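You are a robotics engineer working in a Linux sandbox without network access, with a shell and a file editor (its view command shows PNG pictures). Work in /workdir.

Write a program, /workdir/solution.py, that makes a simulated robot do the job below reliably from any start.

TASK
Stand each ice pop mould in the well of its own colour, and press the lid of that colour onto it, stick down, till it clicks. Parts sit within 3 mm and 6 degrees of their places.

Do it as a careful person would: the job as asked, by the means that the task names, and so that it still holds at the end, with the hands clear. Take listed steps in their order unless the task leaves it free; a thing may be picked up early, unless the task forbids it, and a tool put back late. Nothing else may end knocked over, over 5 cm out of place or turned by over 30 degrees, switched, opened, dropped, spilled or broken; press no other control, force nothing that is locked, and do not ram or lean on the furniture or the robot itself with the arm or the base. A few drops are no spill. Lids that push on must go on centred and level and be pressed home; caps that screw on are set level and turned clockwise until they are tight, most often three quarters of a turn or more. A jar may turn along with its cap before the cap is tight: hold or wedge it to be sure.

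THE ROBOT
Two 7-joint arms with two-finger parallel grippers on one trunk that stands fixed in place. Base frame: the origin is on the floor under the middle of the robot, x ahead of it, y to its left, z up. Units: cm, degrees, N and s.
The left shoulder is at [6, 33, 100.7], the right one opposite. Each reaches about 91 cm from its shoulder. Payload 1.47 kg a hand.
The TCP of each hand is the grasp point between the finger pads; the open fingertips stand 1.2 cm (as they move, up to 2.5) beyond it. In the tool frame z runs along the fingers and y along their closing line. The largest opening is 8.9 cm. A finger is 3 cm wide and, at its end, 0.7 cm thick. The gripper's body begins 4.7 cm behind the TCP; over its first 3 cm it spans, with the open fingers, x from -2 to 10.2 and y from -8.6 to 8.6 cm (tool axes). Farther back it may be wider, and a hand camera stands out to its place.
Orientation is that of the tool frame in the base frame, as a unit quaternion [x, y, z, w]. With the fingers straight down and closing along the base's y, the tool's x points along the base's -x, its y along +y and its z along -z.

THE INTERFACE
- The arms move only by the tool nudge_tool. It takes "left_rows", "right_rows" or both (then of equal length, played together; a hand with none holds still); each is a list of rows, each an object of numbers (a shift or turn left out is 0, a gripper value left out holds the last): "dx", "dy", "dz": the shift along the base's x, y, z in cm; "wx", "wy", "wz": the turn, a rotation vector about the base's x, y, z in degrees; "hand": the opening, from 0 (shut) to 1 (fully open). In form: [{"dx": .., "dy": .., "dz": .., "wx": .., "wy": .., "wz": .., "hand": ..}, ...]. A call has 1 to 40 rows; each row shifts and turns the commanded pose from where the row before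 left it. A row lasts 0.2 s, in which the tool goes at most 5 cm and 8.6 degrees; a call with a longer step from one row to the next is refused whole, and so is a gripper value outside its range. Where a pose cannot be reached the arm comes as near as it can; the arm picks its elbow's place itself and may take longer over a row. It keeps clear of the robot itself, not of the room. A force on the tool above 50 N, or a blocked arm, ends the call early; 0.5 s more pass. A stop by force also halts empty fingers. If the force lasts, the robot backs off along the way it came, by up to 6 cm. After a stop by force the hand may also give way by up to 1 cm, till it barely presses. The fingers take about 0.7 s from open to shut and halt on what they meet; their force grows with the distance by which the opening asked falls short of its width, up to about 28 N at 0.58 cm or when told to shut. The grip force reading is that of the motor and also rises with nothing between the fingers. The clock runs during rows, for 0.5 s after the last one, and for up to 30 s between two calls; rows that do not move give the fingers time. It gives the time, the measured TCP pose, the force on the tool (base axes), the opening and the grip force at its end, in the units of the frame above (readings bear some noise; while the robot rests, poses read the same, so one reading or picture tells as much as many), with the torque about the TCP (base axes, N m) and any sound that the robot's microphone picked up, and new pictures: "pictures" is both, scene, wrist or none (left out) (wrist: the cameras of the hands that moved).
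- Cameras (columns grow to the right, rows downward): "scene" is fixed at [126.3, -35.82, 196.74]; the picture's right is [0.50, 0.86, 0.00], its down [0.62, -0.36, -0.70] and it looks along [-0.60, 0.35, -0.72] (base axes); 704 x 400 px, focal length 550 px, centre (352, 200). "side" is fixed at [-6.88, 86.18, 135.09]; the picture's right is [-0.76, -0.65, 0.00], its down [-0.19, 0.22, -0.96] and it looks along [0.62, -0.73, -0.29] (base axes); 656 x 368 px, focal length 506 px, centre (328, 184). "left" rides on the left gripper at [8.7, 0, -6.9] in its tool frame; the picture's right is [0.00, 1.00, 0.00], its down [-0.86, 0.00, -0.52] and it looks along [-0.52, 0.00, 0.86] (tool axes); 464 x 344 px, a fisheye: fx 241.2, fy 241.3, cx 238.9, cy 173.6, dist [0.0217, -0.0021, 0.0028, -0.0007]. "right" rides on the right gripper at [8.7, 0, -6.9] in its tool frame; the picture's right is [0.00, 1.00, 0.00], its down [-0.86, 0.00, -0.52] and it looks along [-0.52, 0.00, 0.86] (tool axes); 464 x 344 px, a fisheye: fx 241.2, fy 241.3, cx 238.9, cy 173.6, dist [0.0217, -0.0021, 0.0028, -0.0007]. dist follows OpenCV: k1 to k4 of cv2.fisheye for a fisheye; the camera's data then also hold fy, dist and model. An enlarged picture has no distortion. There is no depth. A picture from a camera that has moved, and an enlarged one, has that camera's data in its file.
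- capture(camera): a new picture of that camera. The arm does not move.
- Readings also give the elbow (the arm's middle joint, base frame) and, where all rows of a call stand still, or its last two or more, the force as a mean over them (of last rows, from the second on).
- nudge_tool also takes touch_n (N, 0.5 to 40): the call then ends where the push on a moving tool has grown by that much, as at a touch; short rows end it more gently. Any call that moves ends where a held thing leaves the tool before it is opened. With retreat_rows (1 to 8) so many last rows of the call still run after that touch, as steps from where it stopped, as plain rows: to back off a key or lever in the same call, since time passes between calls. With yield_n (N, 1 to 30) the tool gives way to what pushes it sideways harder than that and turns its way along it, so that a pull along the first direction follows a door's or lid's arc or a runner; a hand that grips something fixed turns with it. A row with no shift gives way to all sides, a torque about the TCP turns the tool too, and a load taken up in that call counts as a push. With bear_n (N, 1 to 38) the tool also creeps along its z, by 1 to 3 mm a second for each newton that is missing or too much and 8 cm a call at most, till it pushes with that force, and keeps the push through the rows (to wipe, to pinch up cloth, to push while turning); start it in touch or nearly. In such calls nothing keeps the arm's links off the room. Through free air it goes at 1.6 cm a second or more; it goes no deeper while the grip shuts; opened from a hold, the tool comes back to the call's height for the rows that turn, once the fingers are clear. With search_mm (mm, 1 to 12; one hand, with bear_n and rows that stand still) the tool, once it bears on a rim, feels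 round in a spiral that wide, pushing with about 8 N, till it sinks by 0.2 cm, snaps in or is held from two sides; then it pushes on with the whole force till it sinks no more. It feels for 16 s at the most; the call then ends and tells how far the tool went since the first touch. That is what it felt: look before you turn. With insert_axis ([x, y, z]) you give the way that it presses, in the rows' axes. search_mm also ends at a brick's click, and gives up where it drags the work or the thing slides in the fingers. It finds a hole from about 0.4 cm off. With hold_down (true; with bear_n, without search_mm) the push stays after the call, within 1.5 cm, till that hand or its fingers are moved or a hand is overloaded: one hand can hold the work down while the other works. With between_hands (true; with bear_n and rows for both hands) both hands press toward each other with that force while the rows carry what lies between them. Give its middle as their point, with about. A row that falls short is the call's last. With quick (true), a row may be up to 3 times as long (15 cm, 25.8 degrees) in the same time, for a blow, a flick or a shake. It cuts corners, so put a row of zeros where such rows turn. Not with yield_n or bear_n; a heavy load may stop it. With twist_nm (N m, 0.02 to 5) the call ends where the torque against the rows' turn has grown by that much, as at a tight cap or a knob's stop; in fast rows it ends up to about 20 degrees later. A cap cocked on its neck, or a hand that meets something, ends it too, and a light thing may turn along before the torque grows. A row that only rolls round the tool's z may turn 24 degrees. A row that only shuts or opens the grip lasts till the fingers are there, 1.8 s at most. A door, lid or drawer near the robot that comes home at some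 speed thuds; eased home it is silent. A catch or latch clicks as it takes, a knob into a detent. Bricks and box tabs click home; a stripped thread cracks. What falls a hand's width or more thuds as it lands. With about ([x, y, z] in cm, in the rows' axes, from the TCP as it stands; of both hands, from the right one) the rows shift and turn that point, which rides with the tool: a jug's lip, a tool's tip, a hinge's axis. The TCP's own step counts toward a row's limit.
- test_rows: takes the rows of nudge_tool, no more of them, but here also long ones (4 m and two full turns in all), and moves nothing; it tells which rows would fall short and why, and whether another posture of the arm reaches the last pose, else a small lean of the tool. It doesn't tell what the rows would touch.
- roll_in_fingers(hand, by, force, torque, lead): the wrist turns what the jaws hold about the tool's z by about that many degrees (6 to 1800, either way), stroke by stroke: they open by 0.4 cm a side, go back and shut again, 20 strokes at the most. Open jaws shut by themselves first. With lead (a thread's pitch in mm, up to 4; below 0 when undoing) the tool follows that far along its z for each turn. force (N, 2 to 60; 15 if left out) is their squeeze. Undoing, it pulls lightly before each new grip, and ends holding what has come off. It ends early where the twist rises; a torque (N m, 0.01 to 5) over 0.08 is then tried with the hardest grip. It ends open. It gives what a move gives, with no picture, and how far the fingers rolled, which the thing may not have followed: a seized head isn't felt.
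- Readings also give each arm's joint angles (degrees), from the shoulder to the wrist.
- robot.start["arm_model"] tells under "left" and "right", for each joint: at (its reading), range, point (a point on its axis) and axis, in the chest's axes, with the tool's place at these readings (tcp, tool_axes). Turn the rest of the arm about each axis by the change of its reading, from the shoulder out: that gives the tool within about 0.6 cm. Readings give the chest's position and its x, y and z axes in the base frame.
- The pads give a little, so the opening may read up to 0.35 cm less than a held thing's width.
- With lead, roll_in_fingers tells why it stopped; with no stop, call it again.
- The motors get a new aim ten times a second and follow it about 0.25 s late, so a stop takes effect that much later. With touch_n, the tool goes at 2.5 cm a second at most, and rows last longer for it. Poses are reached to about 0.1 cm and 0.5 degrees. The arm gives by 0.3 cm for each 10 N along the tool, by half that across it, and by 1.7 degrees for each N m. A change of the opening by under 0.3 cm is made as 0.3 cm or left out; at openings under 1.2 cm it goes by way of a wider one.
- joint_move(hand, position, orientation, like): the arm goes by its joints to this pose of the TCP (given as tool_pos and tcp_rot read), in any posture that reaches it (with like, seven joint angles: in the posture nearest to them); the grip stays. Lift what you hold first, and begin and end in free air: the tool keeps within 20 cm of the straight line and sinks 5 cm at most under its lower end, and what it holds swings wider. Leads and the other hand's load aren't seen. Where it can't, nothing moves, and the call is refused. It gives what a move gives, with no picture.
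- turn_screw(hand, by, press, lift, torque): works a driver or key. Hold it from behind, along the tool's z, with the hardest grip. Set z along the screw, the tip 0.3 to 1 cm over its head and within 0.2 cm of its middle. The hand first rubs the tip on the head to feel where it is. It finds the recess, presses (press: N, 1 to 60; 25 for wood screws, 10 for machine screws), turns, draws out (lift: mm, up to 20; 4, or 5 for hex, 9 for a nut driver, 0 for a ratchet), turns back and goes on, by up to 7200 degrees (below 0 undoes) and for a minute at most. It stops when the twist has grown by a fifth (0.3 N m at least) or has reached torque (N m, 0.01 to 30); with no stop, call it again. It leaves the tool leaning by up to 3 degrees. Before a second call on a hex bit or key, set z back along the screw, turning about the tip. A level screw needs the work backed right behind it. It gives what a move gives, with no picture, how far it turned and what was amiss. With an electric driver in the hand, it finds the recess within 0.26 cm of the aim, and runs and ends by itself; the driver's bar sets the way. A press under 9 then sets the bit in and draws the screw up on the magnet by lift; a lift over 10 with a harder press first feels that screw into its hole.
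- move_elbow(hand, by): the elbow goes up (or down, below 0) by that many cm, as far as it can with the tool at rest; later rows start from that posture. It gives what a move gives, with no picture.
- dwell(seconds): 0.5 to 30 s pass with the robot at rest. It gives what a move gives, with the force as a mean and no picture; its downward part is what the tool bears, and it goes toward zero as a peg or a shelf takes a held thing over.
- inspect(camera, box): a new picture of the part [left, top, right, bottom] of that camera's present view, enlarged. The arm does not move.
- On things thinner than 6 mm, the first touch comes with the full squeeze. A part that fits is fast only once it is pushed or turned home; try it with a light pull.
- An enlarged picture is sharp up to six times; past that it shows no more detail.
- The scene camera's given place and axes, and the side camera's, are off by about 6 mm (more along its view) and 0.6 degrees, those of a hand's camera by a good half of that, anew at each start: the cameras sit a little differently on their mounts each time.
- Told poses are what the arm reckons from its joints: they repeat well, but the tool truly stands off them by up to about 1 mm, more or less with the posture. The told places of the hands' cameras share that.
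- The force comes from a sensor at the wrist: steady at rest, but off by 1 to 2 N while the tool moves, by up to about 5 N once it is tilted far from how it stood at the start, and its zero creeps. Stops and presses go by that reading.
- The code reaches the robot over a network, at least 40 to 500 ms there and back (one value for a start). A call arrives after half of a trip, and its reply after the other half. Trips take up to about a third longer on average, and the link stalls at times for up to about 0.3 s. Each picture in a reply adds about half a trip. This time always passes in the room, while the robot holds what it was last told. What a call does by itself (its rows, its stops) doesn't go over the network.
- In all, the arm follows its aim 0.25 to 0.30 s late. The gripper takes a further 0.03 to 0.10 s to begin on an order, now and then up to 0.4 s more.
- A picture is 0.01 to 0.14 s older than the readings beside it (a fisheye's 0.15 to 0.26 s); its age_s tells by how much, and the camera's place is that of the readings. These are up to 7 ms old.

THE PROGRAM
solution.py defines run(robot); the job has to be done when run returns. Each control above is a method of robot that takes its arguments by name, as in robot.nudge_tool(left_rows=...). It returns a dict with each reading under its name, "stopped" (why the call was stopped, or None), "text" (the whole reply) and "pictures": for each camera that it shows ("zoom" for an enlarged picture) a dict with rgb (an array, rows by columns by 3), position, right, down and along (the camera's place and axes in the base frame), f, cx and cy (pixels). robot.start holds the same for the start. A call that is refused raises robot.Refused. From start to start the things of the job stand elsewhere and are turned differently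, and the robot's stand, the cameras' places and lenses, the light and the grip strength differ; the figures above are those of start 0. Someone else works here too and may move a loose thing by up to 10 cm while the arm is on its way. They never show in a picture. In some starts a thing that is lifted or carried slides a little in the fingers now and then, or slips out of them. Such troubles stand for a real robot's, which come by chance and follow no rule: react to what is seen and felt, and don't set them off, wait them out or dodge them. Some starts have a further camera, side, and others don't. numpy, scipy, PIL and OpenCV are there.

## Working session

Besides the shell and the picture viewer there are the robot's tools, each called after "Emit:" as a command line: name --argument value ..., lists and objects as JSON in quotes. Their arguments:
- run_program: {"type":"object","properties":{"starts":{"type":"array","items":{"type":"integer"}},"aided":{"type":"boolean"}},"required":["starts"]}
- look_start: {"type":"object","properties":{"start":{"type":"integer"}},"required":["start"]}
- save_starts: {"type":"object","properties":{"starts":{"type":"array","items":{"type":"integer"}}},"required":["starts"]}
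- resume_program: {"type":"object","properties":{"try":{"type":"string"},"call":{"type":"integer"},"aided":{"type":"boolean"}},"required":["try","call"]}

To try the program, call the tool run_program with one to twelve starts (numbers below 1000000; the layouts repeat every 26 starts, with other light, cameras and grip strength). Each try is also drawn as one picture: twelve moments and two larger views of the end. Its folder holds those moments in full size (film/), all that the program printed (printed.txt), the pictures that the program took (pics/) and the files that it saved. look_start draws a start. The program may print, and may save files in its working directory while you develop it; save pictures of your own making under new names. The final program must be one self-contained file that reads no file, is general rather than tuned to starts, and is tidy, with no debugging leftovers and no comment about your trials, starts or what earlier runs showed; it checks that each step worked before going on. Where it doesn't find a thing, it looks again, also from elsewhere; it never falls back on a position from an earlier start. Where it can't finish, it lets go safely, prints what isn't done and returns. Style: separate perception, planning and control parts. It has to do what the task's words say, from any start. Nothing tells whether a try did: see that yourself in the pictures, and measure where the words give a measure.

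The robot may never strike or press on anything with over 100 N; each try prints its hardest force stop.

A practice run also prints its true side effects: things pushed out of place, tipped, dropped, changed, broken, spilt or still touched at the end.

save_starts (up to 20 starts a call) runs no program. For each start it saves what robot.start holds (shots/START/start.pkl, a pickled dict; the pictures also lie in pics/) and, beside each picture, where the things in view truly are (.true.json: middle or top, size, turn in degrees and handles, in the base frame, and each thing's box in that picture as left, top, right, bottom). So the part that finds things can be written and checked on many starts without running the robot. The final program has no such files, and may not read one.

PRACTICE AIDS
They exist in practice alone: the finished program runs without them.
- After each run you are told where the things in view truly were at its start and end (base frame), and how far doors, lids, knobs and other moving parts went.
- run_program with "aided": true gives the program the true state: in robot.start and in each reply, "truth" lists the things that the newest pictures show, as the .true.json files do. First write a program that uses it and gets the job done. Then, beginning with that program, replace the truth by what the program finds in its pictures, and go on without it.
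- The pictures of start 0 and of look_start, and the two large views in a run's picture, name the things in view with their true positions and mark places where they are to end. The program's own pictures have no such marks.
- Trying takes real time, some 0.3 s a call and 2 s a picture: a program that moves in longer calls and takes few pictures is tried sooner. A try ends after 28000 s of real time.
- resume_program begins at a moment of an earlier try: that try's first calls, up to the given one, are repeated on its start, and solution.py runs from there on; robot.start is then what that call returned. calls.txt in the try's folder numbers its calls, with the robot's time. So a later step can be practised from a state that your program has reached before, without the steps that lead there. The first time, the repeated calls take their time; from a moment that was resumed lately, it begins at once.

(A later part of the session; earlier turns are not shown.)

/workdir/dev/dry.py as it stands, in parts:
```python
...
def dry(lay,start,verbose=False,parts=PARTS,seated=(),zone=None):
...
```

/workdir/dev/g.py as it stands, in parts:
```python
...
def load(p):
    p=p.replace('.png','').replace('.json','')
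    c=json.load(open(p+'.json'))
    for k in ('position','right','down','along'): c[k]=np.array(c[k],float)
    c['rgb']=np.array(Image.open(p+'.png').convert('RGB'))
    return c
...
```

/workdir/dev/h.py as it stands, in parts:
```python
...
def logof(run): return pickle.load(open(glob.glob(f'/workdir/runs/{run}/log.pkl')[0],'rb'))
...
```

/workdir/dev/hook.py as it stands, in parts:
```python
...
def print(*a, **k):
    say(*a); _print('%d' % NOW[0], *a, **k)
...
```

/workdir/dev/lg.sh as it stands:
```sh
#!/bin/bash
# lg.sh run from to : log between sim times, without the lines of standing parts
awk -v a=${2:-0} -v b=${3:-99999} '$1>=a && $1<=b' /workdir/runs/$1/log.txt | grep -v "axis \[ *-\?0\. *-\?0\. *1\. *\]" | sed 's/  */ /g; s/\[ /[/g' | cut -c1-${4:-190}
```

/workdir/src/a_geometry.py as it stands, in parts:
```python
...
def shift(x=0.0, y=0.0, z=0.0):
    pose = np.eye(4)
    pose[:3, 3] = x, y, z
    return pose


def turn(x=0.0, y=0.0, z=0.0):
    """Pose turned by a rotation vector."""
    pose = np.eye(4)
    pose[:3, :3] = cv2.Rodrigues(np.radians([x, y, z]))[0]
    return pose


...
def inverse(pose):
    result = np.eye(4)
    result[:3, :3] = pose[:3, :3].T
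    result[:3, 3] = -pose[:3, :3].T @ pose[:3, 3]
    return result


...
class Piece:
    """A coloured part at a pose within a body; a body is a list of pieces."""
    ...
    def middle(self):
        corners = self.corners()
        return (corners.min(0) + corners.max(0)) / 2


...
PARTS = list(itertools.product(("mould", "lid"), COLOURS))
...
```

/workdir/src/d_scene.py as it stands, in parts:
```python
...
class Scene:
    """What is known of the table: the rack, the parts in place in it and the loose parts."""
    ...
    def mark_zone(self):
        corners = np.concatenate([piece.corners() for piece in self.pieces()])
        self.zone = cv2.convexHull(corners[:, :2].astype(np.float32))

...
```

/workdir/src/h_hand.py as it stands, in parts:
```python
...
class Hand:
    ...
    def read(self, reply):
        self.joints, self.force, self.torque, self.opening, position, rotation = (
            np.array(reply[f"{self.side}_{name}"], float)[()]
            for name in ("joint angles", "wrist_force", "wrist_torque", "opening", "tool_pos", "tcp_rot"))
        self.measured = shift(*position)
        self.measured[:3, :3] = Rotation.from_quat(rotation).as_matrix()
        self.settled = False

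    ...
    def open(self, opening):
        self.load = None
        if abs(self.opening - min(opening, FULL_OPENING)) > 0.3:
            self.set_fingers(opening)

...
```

```bash
cd /workdir; echo 29; dev/lg.sh 019_start29 0 100; dev/lg.sh 019_start29 288 500; echo 33; dev/lg.sh 019_start33 60 100;  dev/lg.sh 019_start33 236 420; echo 37; dev/lg.sh 019_start37 97 260; echo 27; dev/lg.sh 019_start27 749 900
```

```text
29
 0.0 c0 testing ['pink', 'blue']
 34.5 c22 calibrate [0.1 0.26 -0.84 0.31 0.25 -0.22] [55.68 7.19 90.1 0.05 -0. -9.21] 0.58 from [55.71 7.34 89.76 0. 0. -10.1 ]
 52.8 c33 calibrate [-0.15 -0.21 -0.22 0.06 -0.06 0.09] [55.65 7.24 89.96 0.03 0.07 -9.55] 0.33 from [55.56 7.21 90.34 0.05 -0. -9.61]
 52.8 c33 Setback: the left camera's views of the rack don't agree.
 87.7 c55 calibrate [-0.18 -0.13 -0.25 0.22 -0.05 -0.26] [55.64 7.29 89.99 0.08 0.02 -9.18] 0.64 from [55.56 7.21 90.34 0.05 -0. -9.61]
 87.7 c55 parts: missing [] seated [] cpu 13.8
 87.7 c55 PLAN ('mould', 'pink') Fetch 0.54 left 2.76 [65.28 33.04 98.22] [-0.2 0.98 -0. ] [0. -0. -1.] [65.28 33.04 110.22] [-0. 28. 0. 58. -0. 95. 101.] cpu 1.2
 288.0 c140 Setback: TEST drop of ('lid', 'blue').
 308.5 c153 parts: missing [] seated [('mould', 'blue')] cpu 14.7
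 308.5 c153 ('mould', 'pink') [62.91 36.38 91.09] axis [-1. 0.05 0.03] yaw -93
 308.5 c153 ('lid', 'blue') [60.99 -17.17 91.06] axis [-0.28 -0.94 0.21] yaw -17
 308.5 c153 PLAN [('mould', 'pink')] NoneType None cpu 3.8
 308.5 c153 PLAN ('lid', 'blue') Fetch 2.14 right 1.38 [58.8 -24.45 94.15] [0.25 0.85 0.47] [0.14 0.45 -0.88] [58.8 -24.45 106.15] [-1. 3. 0. 103. 29. 69. -84.] cpu 2.0
 333.1 c156 measure_loose ('lid', 'blue') p60 [0.07 -0.01 -0.03 -0.13 -0.31 0.95] 0.78 n1 cpu 0.1
 338.8 c158 feel left 0.00 off [-0.03 0.01 0.05 0.12 0.16 -0.09]
 340.0 c159 grip 1.40 of 1.38 [-0.1 0.3 -0.2]
 341.6 c160 PLAN ('lid', 'blue') Handover 0.56 2.18 [0. 0. 1.] [58. -7.93 109.89] [-0. 0.91 -0.42] [5. 10. 0. 103. 68. 77. -109.] cpu 0.9
 346.4 c163 measure_load ('lid', 'blue') p61 [-0.1 -0.04 0.09 0.29 0.26 -0.31] 0.74 n1 cpu 0.1
 346.4 c163 load [-0.07 -0.04 0.09 0.07 0.07 -0.43]
 350.8 c165 feel left 0.00 off [-0.09 0.02 -0.06 -0.48 0.03 0.1 ]
 352.1 c166 grip 2.17 of 2.18 [-0.3 0.9 2.5]
 357.3 c169 PLAN ('lid', 'blue') Visit 0.30 [54.93 2.94 102.45] [0.99 -0.16 -0. ] [-0. 0. -1.] [49.81 6.08 111.16] [32. 8. 0. 83. -0. 89. 22.] cpu 0.8
 360.3 c172 measure_load ('lid', 'blue') p63 [0.07 -0.05 0.13 0.31 -0.19 0.52] 0.80 n1 cpu 0.1
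 360.3 c172 load [0.06 -0.05 0.13 0.24 -0.07 0.01]
 360.3 c173 measure_seated ('mould', 'blue') p64 [-0.03 -0.04 0.01 0.18 -0.23 -0.28] 0.95 n1 cpu 0.1
 363.1 c175 has_slid ('lid', 'blue') p65 [0.01 0. -0.01 0.09 -0.14 0.8 ] 0.79 n1 cpu 0.1
 367.2 c176 feel left 0.00 off [0. -0.01 -0.12 0.23 -0.08 0.16]
 368.8 c177 probe left [-0.04 -0.04 -0.12] c [-0.61 -0.03] F [1. -0.6 3.4] open 2.11
 369.8 c178 press [54.78 2.88 102.63 179.23 -15.3 0.36] F [0. -0.2 12.3] open 2.11
 370.9 c179 press [54.8 2.78 102.59 179.35 -15.31 0.54] F [-0.3 0.1 21.9] open 2.11
 372.0 c180 ! nudge_tool ['heard: snap'] None
 372.0 c180 press [54.76 2.86 102.51 179.1 -15.46 0.54] F [-1. 0.5 30.8] open 2.11
 373.3 c181 press [54.75 2.87 102.56 178.94 -15.99 0.54] F [-0.2 0.4 0.1] open 2.11
 376.4 c184 measure_seated ('lid', 'blue') p66 [-0.06 0. 0.01 0.17 -0.41 -0.61] 0.80 n1 cpu 0.1
 376.4 c184 PLAN [('mould', 'pink')] NoneType None cpu 7.0
 422.6 c209 parts: missing [] seated [('lid', 'blue'), ('mould', 'blue')] cpu 26.5
 422.6 c209 ('mould', 'pink') [62.91 36.38 91.09] axis [-1. 0.05 0.03] yaw -93
 422.6 c209 PLAN [('mould', 'pink')] NoneType None cpu 7.0
 456.0 c210 Not done: pink mould, green mould, yellow mould, red mould, pink lid, green lid, yellow lid, red lid
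 456.0 c210 cpu 156.873208207
33
 76.8 c37 measure_loose ('mould', 'green') p16 [0.06 0.09 -0.01 -0.07 -0.11 0.25] 0.98 n1 cpu 0.0
 83.1 c39 feel left 0.00 off [0.05 -0.02 -0.02 -0.12 -0.1 -0.36]
 84.6 c40 grip 2.76 of 2.76 [0.1 -0.2 -0.6]
 86.3 c41 Setback: the right hand stopped 1.3 cm and 13 degrees short.
 95.6 c50 parts: missing [('lid', 'red')] seated [] cpu 12.6
 236.2 c102 Setback: TEST drop of ('lid', 'green').
 255.0 c115 parts: missing [] seated [('mould', 'green')] cpu 14.8
 255.0 c115 ('lid', 'green') [73.72 -42.86 91.08] axis [0.98 -0.07 0.21] yaw 86
 255.0 c115 ('mould', 'red') [65.04 5.34 90.91] axis [0.33 -0.94 0.03] yaw 19
 255.0 c115 PLAN [('mould', 'red')] NoneType None cpu 3.4
 255.0 c115 PLAN ('lid', 'green') Fetch 5.38 right 1.38 [81.31 -43.39 94.14] [0.85 -0.06 0.53] [0.53 -0.04 -0.85] [81.31 -43.39 106.14] [-8. 36. 0. 64. 3. 48. -6.] cpu 1.1
 279.5 c118 measure_loose ('lid', 'green') p47 [-0.27 -0.02 -0.06 0.22 0.03 0.04] 0.66 n11 cpu 1.1
 285.7 c120 feel left 0.00 off [0.01 0.03 0.11 0.16 -0.09 0.11]
 287.0 c121 grip 1.40 of 1.38 [0.7 1.3 0. ]
 288.7 c122 PLAN ('lid', 'green') Handover 1.11 2.18 [0.26 0. 0.97] [54.65 -7.18 109.88] [0.04 0.08 -1. ] [27. 12. 0. 82. 3. 83. 141.] cpu 0.8
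 296.2 c125 measure_load ('lid', 'green') p48 [-0.2 -0.02 0.02 0.03 0.53 0.54] 0.78 n1 cpu 0.1
 296.2 c125 load [-0.2 -0.02 0.07 0. 0.14 0.48]
 300.9 c127 feel left 0.00 off [0.03 0.03 -0.04 -0.01 0.23 -0.36]
 302.2 c128 grip 2.16 of 2.18 [0.3 0.3 0.1]
 308.4 c131 PLAN ('lid', 'green') Visit 0.47 [55.92 -12.21 102.78] [0.95 -0.19 0.26] [0.25 -0.05 -0.97] [51.47 -8.19 111.48] [45. 18. 0. 74. -9. 76. 35.] cpu 0.7
 311.6 c134 measure_load ('lid', 'green') p50 [-0.17 -0.06 0.18 -0.26 0.59 -0.14] 0.80 n1 cpu 0.1
 311.6 c134 load [-0.14 -0.04 0.16 0.03 0.05 -0.03]
 311.6 c135 measure_seated ('mould', 'green') p51 [0.04 0.05 0.04 0.04 -0.07 -0.66] 0.97 n1 cpu 0.1
 314.7 c137 has_slid ('lid', 'green') p52 [-0.03 -0.03 0.02 -0.14 0.58 0.02] 0.73 n1 cpu 0.1
 319.0 c138 feel left 0.00 off [-0.02 -0.02 -0.05 0.02 -0.06 0.05]
 320.9 c139 probe left [-0.1 0. -0.09] c [-0.16 -1.31] F [-0.5 0.3 4.7] open 2.16
 322.0 c140 press [55.95 -12.19 103.07 176.09 -18.75 22.5 ] F [0.2 0.1 11.8] open 2.16
 323.3 c141 ! nudge_tool ['heard: snap'] None
 323.3 c141 press [55.97 -12.17 102.93 176.09 -18.93 22.32] F [0.5 0.2 21.8] open 2.16
 324.6 c142 press [55.96 -12.15 102.97 176.18 -18.74 21.78] F [0.7 0.1 0.2] open 2.16
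 327.7 c145 measure_seated ('lid', 'green') p53 [-0.06 0.07 0.04 -0.13 -0.49 -1.14] 0.76 n1 cpu 0.1
 327.7 c145 PLAN [('mould', 'red')] NoneType None cpu 4.4
 372.8 c170 parts: missing [] seated [('lid', 'green'), ('mould', 'green')] cpu 25.2
 372.8 c170 ('mould', 'red') [65.04 5.34 90.91] axis [0.33 -0.94 0.03] yaw 19
 372.8 c170 PLAN [('mould', 'red')] NoneType None cpu 4.6
 407.1 c171 Not done: pink mould, blue mould, yellow mould, red mould, pink lid, blue lid, yellow lid, red lid
 407.1 c171 cpu 140.887501752
37
 97.1 c43 ! nudge_tool ['heard: thud, thud'] None
 97.1 c43 Setback: TEST drop of ('mould', 'pink').
 117.4 c56 parts: missing [('mould', 'red')] seated [] cpu 16.7
 117.4 c56 ('mould', 'pink') [57.76 10.71 91.13] axis [-0.99 -0.14 0.03] yaw -82
 161.1 c70 parts: missing [('mould', 'red')] seated [] cpu 28.3
 161.1 c70 ('mould', 'pink') [57.76 10.71 91.13] axis [-0.99 -0.14 0.03] yaw -82
 161.1 c70 PLAN ('mould', 'pink') Fetch 5.94 right 4.45 [50.6 9.68 93.25] [-0.83 -0.12 -0.54] [0.54 0.08 -0.84] [50.6 9.68 105.25] [50. 9. 0. 102. -30. 47. -122.] cpu 1.5
 195.1 c73 measure_loose ('mould', 'pink') p29 [0. -0.06 -0.08 -0.07 0.31 0.7 ] 0.79 n1 cpu 0.1
 201.3 c75 feel left 0.00 off [0.01 -0.02 -0.11 -0.12 -0.05 0.19]
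 203.0 c76 grip 4.56 of 4.45 [0.6 0.1 1.9]
 204.8 c77 PLAN ('mould', 'pink') Visit 0.22 [56.94 -21.78 98.35] [0.4 0.41 0.82] [0.57 0.59 -0.57] [56.94 -21.78 109.33] [3. -16. 0. 131. 64. 38. -86.] cpu 0.2
 204.8 c77 via 1
 208.9 c81 measure_load ('mould', 'pink') p31 [0.01 -0.01 -0.02 0.04 -0.38 -0.41] 0.87 n1 cpu 0.1
 208.9 c81 load [-0. -0.01 -0. 0. -0.04 -0.37]
 208.9 c82 measure_rack ('well', 'pink') p32 [-0.08 -0.07 0. 0. 0. 0.09] 0.64 n5 cpu 0.6
 213.0 c84 has_slid ('mould', 'pink') p33 [0.01 0. -0.02 -0.19 -0.4 -0.16] 0.89 n1 cpu 0.0
 217.2 c85 feel left 0.58 off [0.06 0.03 0.58 -0.16 0.44 0.22]
 220.7 c88 measure_seated ('mould', 'pink') p34 [-0.11 -0.05 0. -0.14 0.03 0.14] 0.89 n1 cpu 0.0
 220.7 c88 PLAN ('mould', 'yellow') Fetch 1.16 left 2.76 [72.89 6.84 98.26] [0.63 -0.62 0.47] [0.33 -0.33 -0.88] [72.89 6.84 110.26] [18. 32. 0. 61. 14. 63. -30.] cpu 1.5
 227.6 c92 measure_loose ('mould', 'yellow') p36 [0.02 0. 0.07 -0.04 0.08 -0.38] 0.98 n1 cpu 0.0
 233.4 c94 feel left 0.00 off [-0.01 -0.01 0.01 -0.22 -0.05 -0.2 ]
 234.8 c95 grip 2.75 of 2.76 [-0.1 0.4 0.1]
 236.9 c96 Setback: the left hand stopped 0.4 cm and 5 degrees short.
 248.1 c105 parts: missing [('mould', 'red')] seated [('mould', 'pink')] cpu 10.0
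27
 749.5 c323 Setback: TEST drop of ('lid', 'yellow').
 770.9 c336 parts: missing [] seated [('lid', 'green'), ('mould', 'green'), ('mould', 'yellow')] cpu 10.7
 770.9 c336 ('lid', 'yellow') [57.56 -27.35 91.17] axis [0.96 0.18 0.21] yaw 101
 770.9 c336 PLAN [('lid', 'yellow')] NoneType None cpu 5.9
 835.5 c362 parts: missing [] seated [('lid', 'green'), ('mould', 'green'), ('mould', 'yellow')] cpu 23.2
 835.5 c362 ('lid', 'yellow') [57.56 -27.35 91.17] axis [0.96 0.18 0.21] yaw 101
 835.5 c362 PLAN [('lid', 'yellow')] NoneType None cpu 6.1
 870.2 c363 Not done: pink mould, blue mould, red mould, pink lid, blue lid, yellow lid, red lid
 870.2 c363 cpu 259.358591297
```

```bash
cd /workdir; cat > tmp/t5.py <<'EOF'
src=open('/workdir/dev/dry.py').read().split("if __name__")[0]; exec(src)
for n in map(int,sys.argv[1:]):
    run='019_start%d'%n; R=[r for r in logof(run) if r['what']=='parts']; start=pickle.load(open(f'/workdir/shots/{n%26}/start.pkl','rb'))
    lay0={p[:2]:p[2] for p in R[0]['loose']}; sc=Scene(); sc.rack=R[0]['rack']; sc.loose={p:Piece(*p,lay0[p]) for p in lay0}; sc.mark_zone(); done=set()
    for r in R[1:]:
        for k,c,pose in r['loose']:
            if pose[2,2]<.9 and (k,c) not in done:
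                done.add((k,c)); part=(k,c); out=[]
                for flip in (0,180) if k=='mould' else (0,):
                    lay=dict(lay0); lay['rack']=sc.rack; M=shift(*Piece(k,c,pose).middle()); lay[part]=M@turn(z=flip)@inverse(M)@pose
                    seated=[p for p in PARTS if p!=part and not (k=='mould' and p[0]=='lid')]
                    out+=dry(lay,start,parts=[part],seated=seated,zone=sc.zone)[1]
                print(n,part,Piece(k,c,pose).middle().round(),'moved %.0f'%np.linalg.norm((Piece(k,c,pose).middle()-lay0[part][:3,3])[:2]),out,flush=True)
EOF
export OMP_NUM_THREADS=1; (python tmp/t5.py 26 27 28 29 30 31 > tmp/a.txt 2>&1 &); python tmp/t5.py 32 33 34 35 36 37 > tmp/b.txt 2>&1; sleep 20; cat tmp/a.txt tmp/b.txt; grep -A12 "parts: missing" runs/019_start34/log.txt | grep "yellow\|parts" | head -12 | cut -c1-150
```

```text
26 ('mould', 'green') [59. 13. 91.] moved 5 ['mg: !NONE', 'mg: !NONE']
27 ('mould', 'green') [44. 20. 91.] moved 11 ['mg: Le2>e~ 0(0.2)', 'mg: Le2>e~ 0(0.1)']
27 ('mould', 'yellow') [46. 13. 91.] moved 12 ['my: Le22>e~ 0(0.1)', 'my: Le2>e~ 0(0.2)']
27 ('lid', 'green') [ 73. -45.  93.] moved 13 ['lg: Rs13>e 15(0.2)']
27 ('lid', 'yellow') [ 62. -27.  92.] moved 10 ['ly: Rs2>e~ 15(0.4)']
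28 ('mould', 'green') [65. 38. 91.] moved 6 ['mg: Le2>~e 15(0.5)', 'mg: Le22>e~ 15(0.5)']
28 ('lid', 'green') [79. -5. 92.] moved 14 ['lg: Rs32>s~ 15(0.7)']
28 ('lid', 'red') [ 57. -16.  92.] moved 10 ['lr: Rs2>s 15(0.5)']
29 ('mould', 'pink') [59. 37. 91.] moved 8 ['mp: Le18>e 0(0.2)', 'mp: Le2>e~ 0(0.2)']
29 ('lid', 'blue') [ 60. -21.  92.] moved 14 ['lb: Rs2>s 0(0.6)']
30 ('mould', 'pink') [43. 30. 91.] moved 9 ['mp: Le18>e~ 15(0.1)', 'mp: Le22>e~ 0(0.1)']
30 ('mould', 'green') [ 70. -17.  92.] moved 11 ['mg: !NONE', 'mg: !NONE']
31 ('mould', 'red') [74. 18. 92.] moved 10 ['mr: Ls18>s~ 15(1.5)', 'mr: Ls22>e 15(0.1)']
32 ('mould', 'pink') [56. 19. 91.] moved 6 ['mp: Le18>e 15(0.2)', 'mp: Le2>s~ 15(0.7)']
32 ('mould', 'blue') [63. -1. 91.] moved 8 ['mb: Le22>e 15(0.3)', 'mb: Le33 55(0.8)']
32 ('lid', 'pink') [ 49. -58.  92.] moved 15 ['lp: Rs2>s~ 15(0.3)']
33 ('mould', 'red') [66.  1. 91.] moved 6 ['mr: Le22>e 15(0.2)', 'mr: Le18>e 15(0.2)']
33 ('lid', 'green') [ 78. -43.  92.] moved 10 ['lg: Rs32>s 15(1.0)']
34 ('mould', 'yellow') [68. 26. 91.] moved 5 ['my: Le18>e 15(0.2)', 'my: Le22>e~ 15(0.1)']
34 ('lid', 'red') [65. -9. 92.] moved 15 ['lr: !NONE']
35 ('mould', 'pink') [74. 28. 91.] moved 10 ['mp: Le18>e~ 15(0.2)', 'mp: Le22>e 15(0.3)']
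36 ('mould', 'green') [73. 13. 91.] moved 9 ['mg: Le22>e 15(0.1)', 'mg: Le18>e 15(0.1)']
37 ('mould', 'pink') [54. 10. 91.] moved 7 ['mp: Le18>e 0(0.1)', 'mp: Le2>e~ 0(0.1)']
37 ('lid', 'pink') [ 65. -57.  93.] moved 11 ['lp: Rs3>s 28(0.9)']
37 ('lid', 'yellow') [ 71. -24.  92.] moved 11 ['ly: Rs32>s 28(1.1)']
  57.1 c33 parts: missing [] seated [] cpu 12.2
  57.1 c33        ('mould', 'yellow') [64.14 23.67 90.02] axis [0. 0. 1.] yaw 84
  57.1 c33        ('lid', 'yellow') [ 60.38 -18.15  90.02] axis [0. 0. 1.] yaw -178
  57.1 c33 PLAN ('mould', 'yellow') Fetch  0.65 left 2.76 [64.14 23.67 98.25] [0.1  0.96 0.26] [ 0.03  0.26 -0.97] [ 64.14  23.67 110.25] [ 15.  28.  
  75.1 c36     measure_loose ('mould', 'yellow') p16 [-0.13 -0.08  0.01 -0.08  0.    0.58] 0.98 n1 cpu 0.0
 103.1 c54 parts: missing [('mould', 'yellow')] seated [] cpu 17.5
 103.1 c54        ('lid', 'yellow') [ 60.38 -18.15  90.02] axis [0. 0. 1.] yaw -178
 143.6 c68 parts: missing [] seated [] cpu 29.2
 143.6 c68        ('mould', 'yellow') [ 60.32 -18.23  90.02] axis [0. 0. 1.] yaw -3
 143.6 c68        ('lid', 'yellow') [60.77 26.7  90.02] axis [0. 0. 1.] yaw -65
 143.6 c68 PLAN ('mould', 'yellow') Fetch  0.32 right 2.76 [ 60.32 -18.23  98.25] [ 0.96 -0.05  0.26] [ 0.26 -0.01 -0.97] [ 60.32 -18.23 110.25] [17. 
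 176.8 c71     measure_loose ('mould', 'yellow') p29 [ 1.2  -0.2  -0.05 -0.   -0.03  6.61] 0.44 n9 cpu 0.4
```

View /workdir/runs/019_start34/film.png

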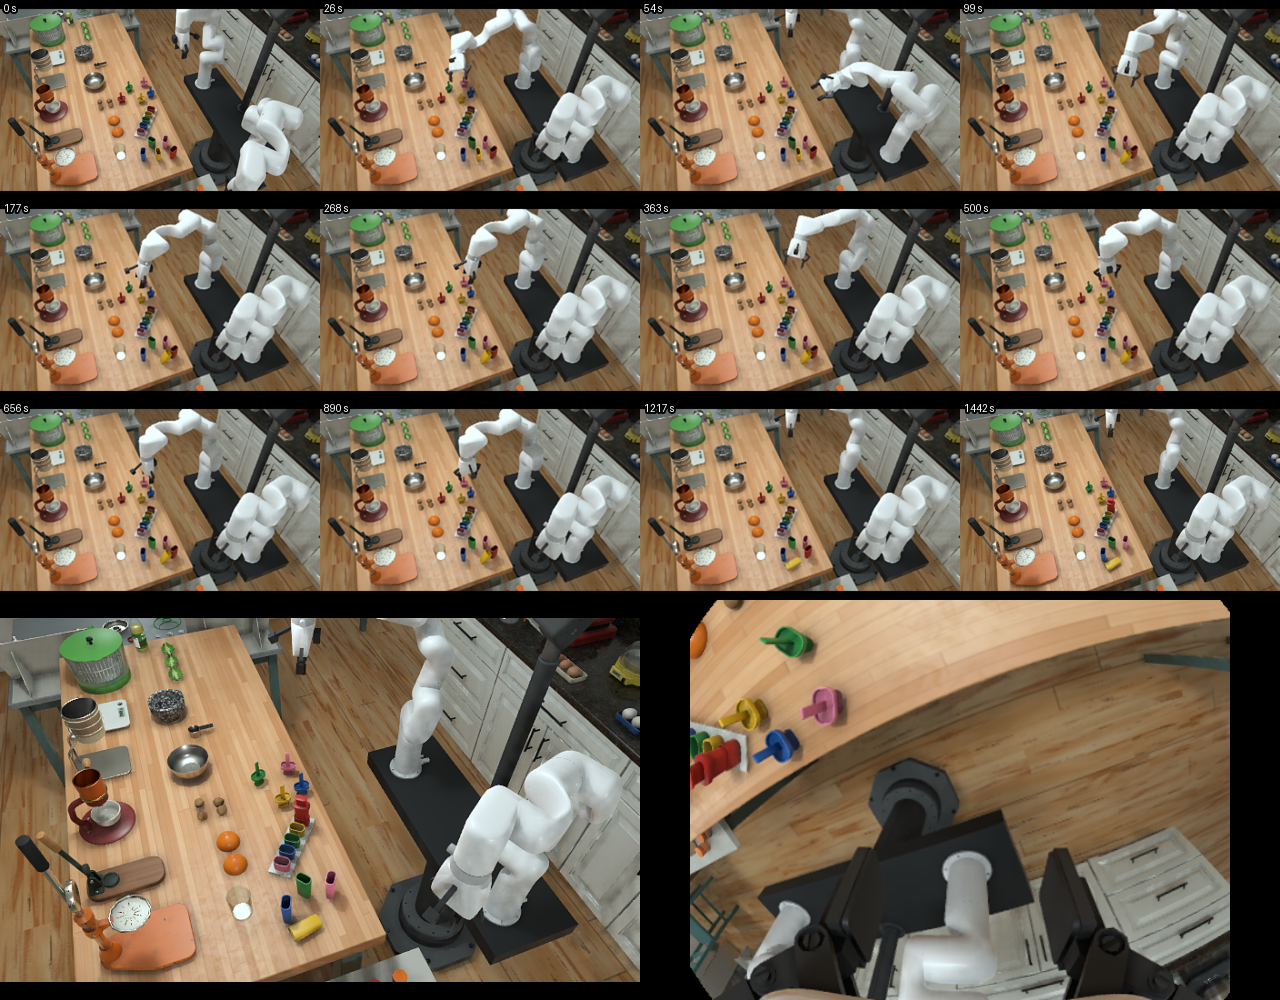

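```bash
cd /workdir; ls; ls src dev bak; wc -l src/*; ls runs | tail -20
```

```text
__pycache__
bak
dev
pics
runs
shots
solution.py
src
start0
tmp
bak:
src01
src02
src03
src04
src05
src06

dev:
build.sh
bundle.py
drop.py
dry.py
fit0.py
g.py
h.py
hook.py
kin.py
lg.sh
lib0.py
loads.py
mc.py
mkexp.py
mont.py
probes.py
refit.py
show.py

src:
a_geometry.py
b_views.py
c_fit.py
d_scene.py
e_arm.py
f_room.py
g_plan.py
h_hand.py
i_job.py
  250 src/a_geometry.py
  205 src/b_views.py
  155 src/c_fit.py
  189 src/d_scene.py
   82 src/e_arm.py
   86 src/f_room.py
  339 src/g_plan.py
  162 src/h_hand.py
  357 src/i_job.py
 1825 total
018_start12
018_start13
018_start14
018_start15
018_start2
018_start3
018_start4
018_start5
019_start26
019_start27
019_start28
019_start29
019_start30
019_start31
019_start32
019_start33
019_start34
019_start35
019_start36
019_start37
```

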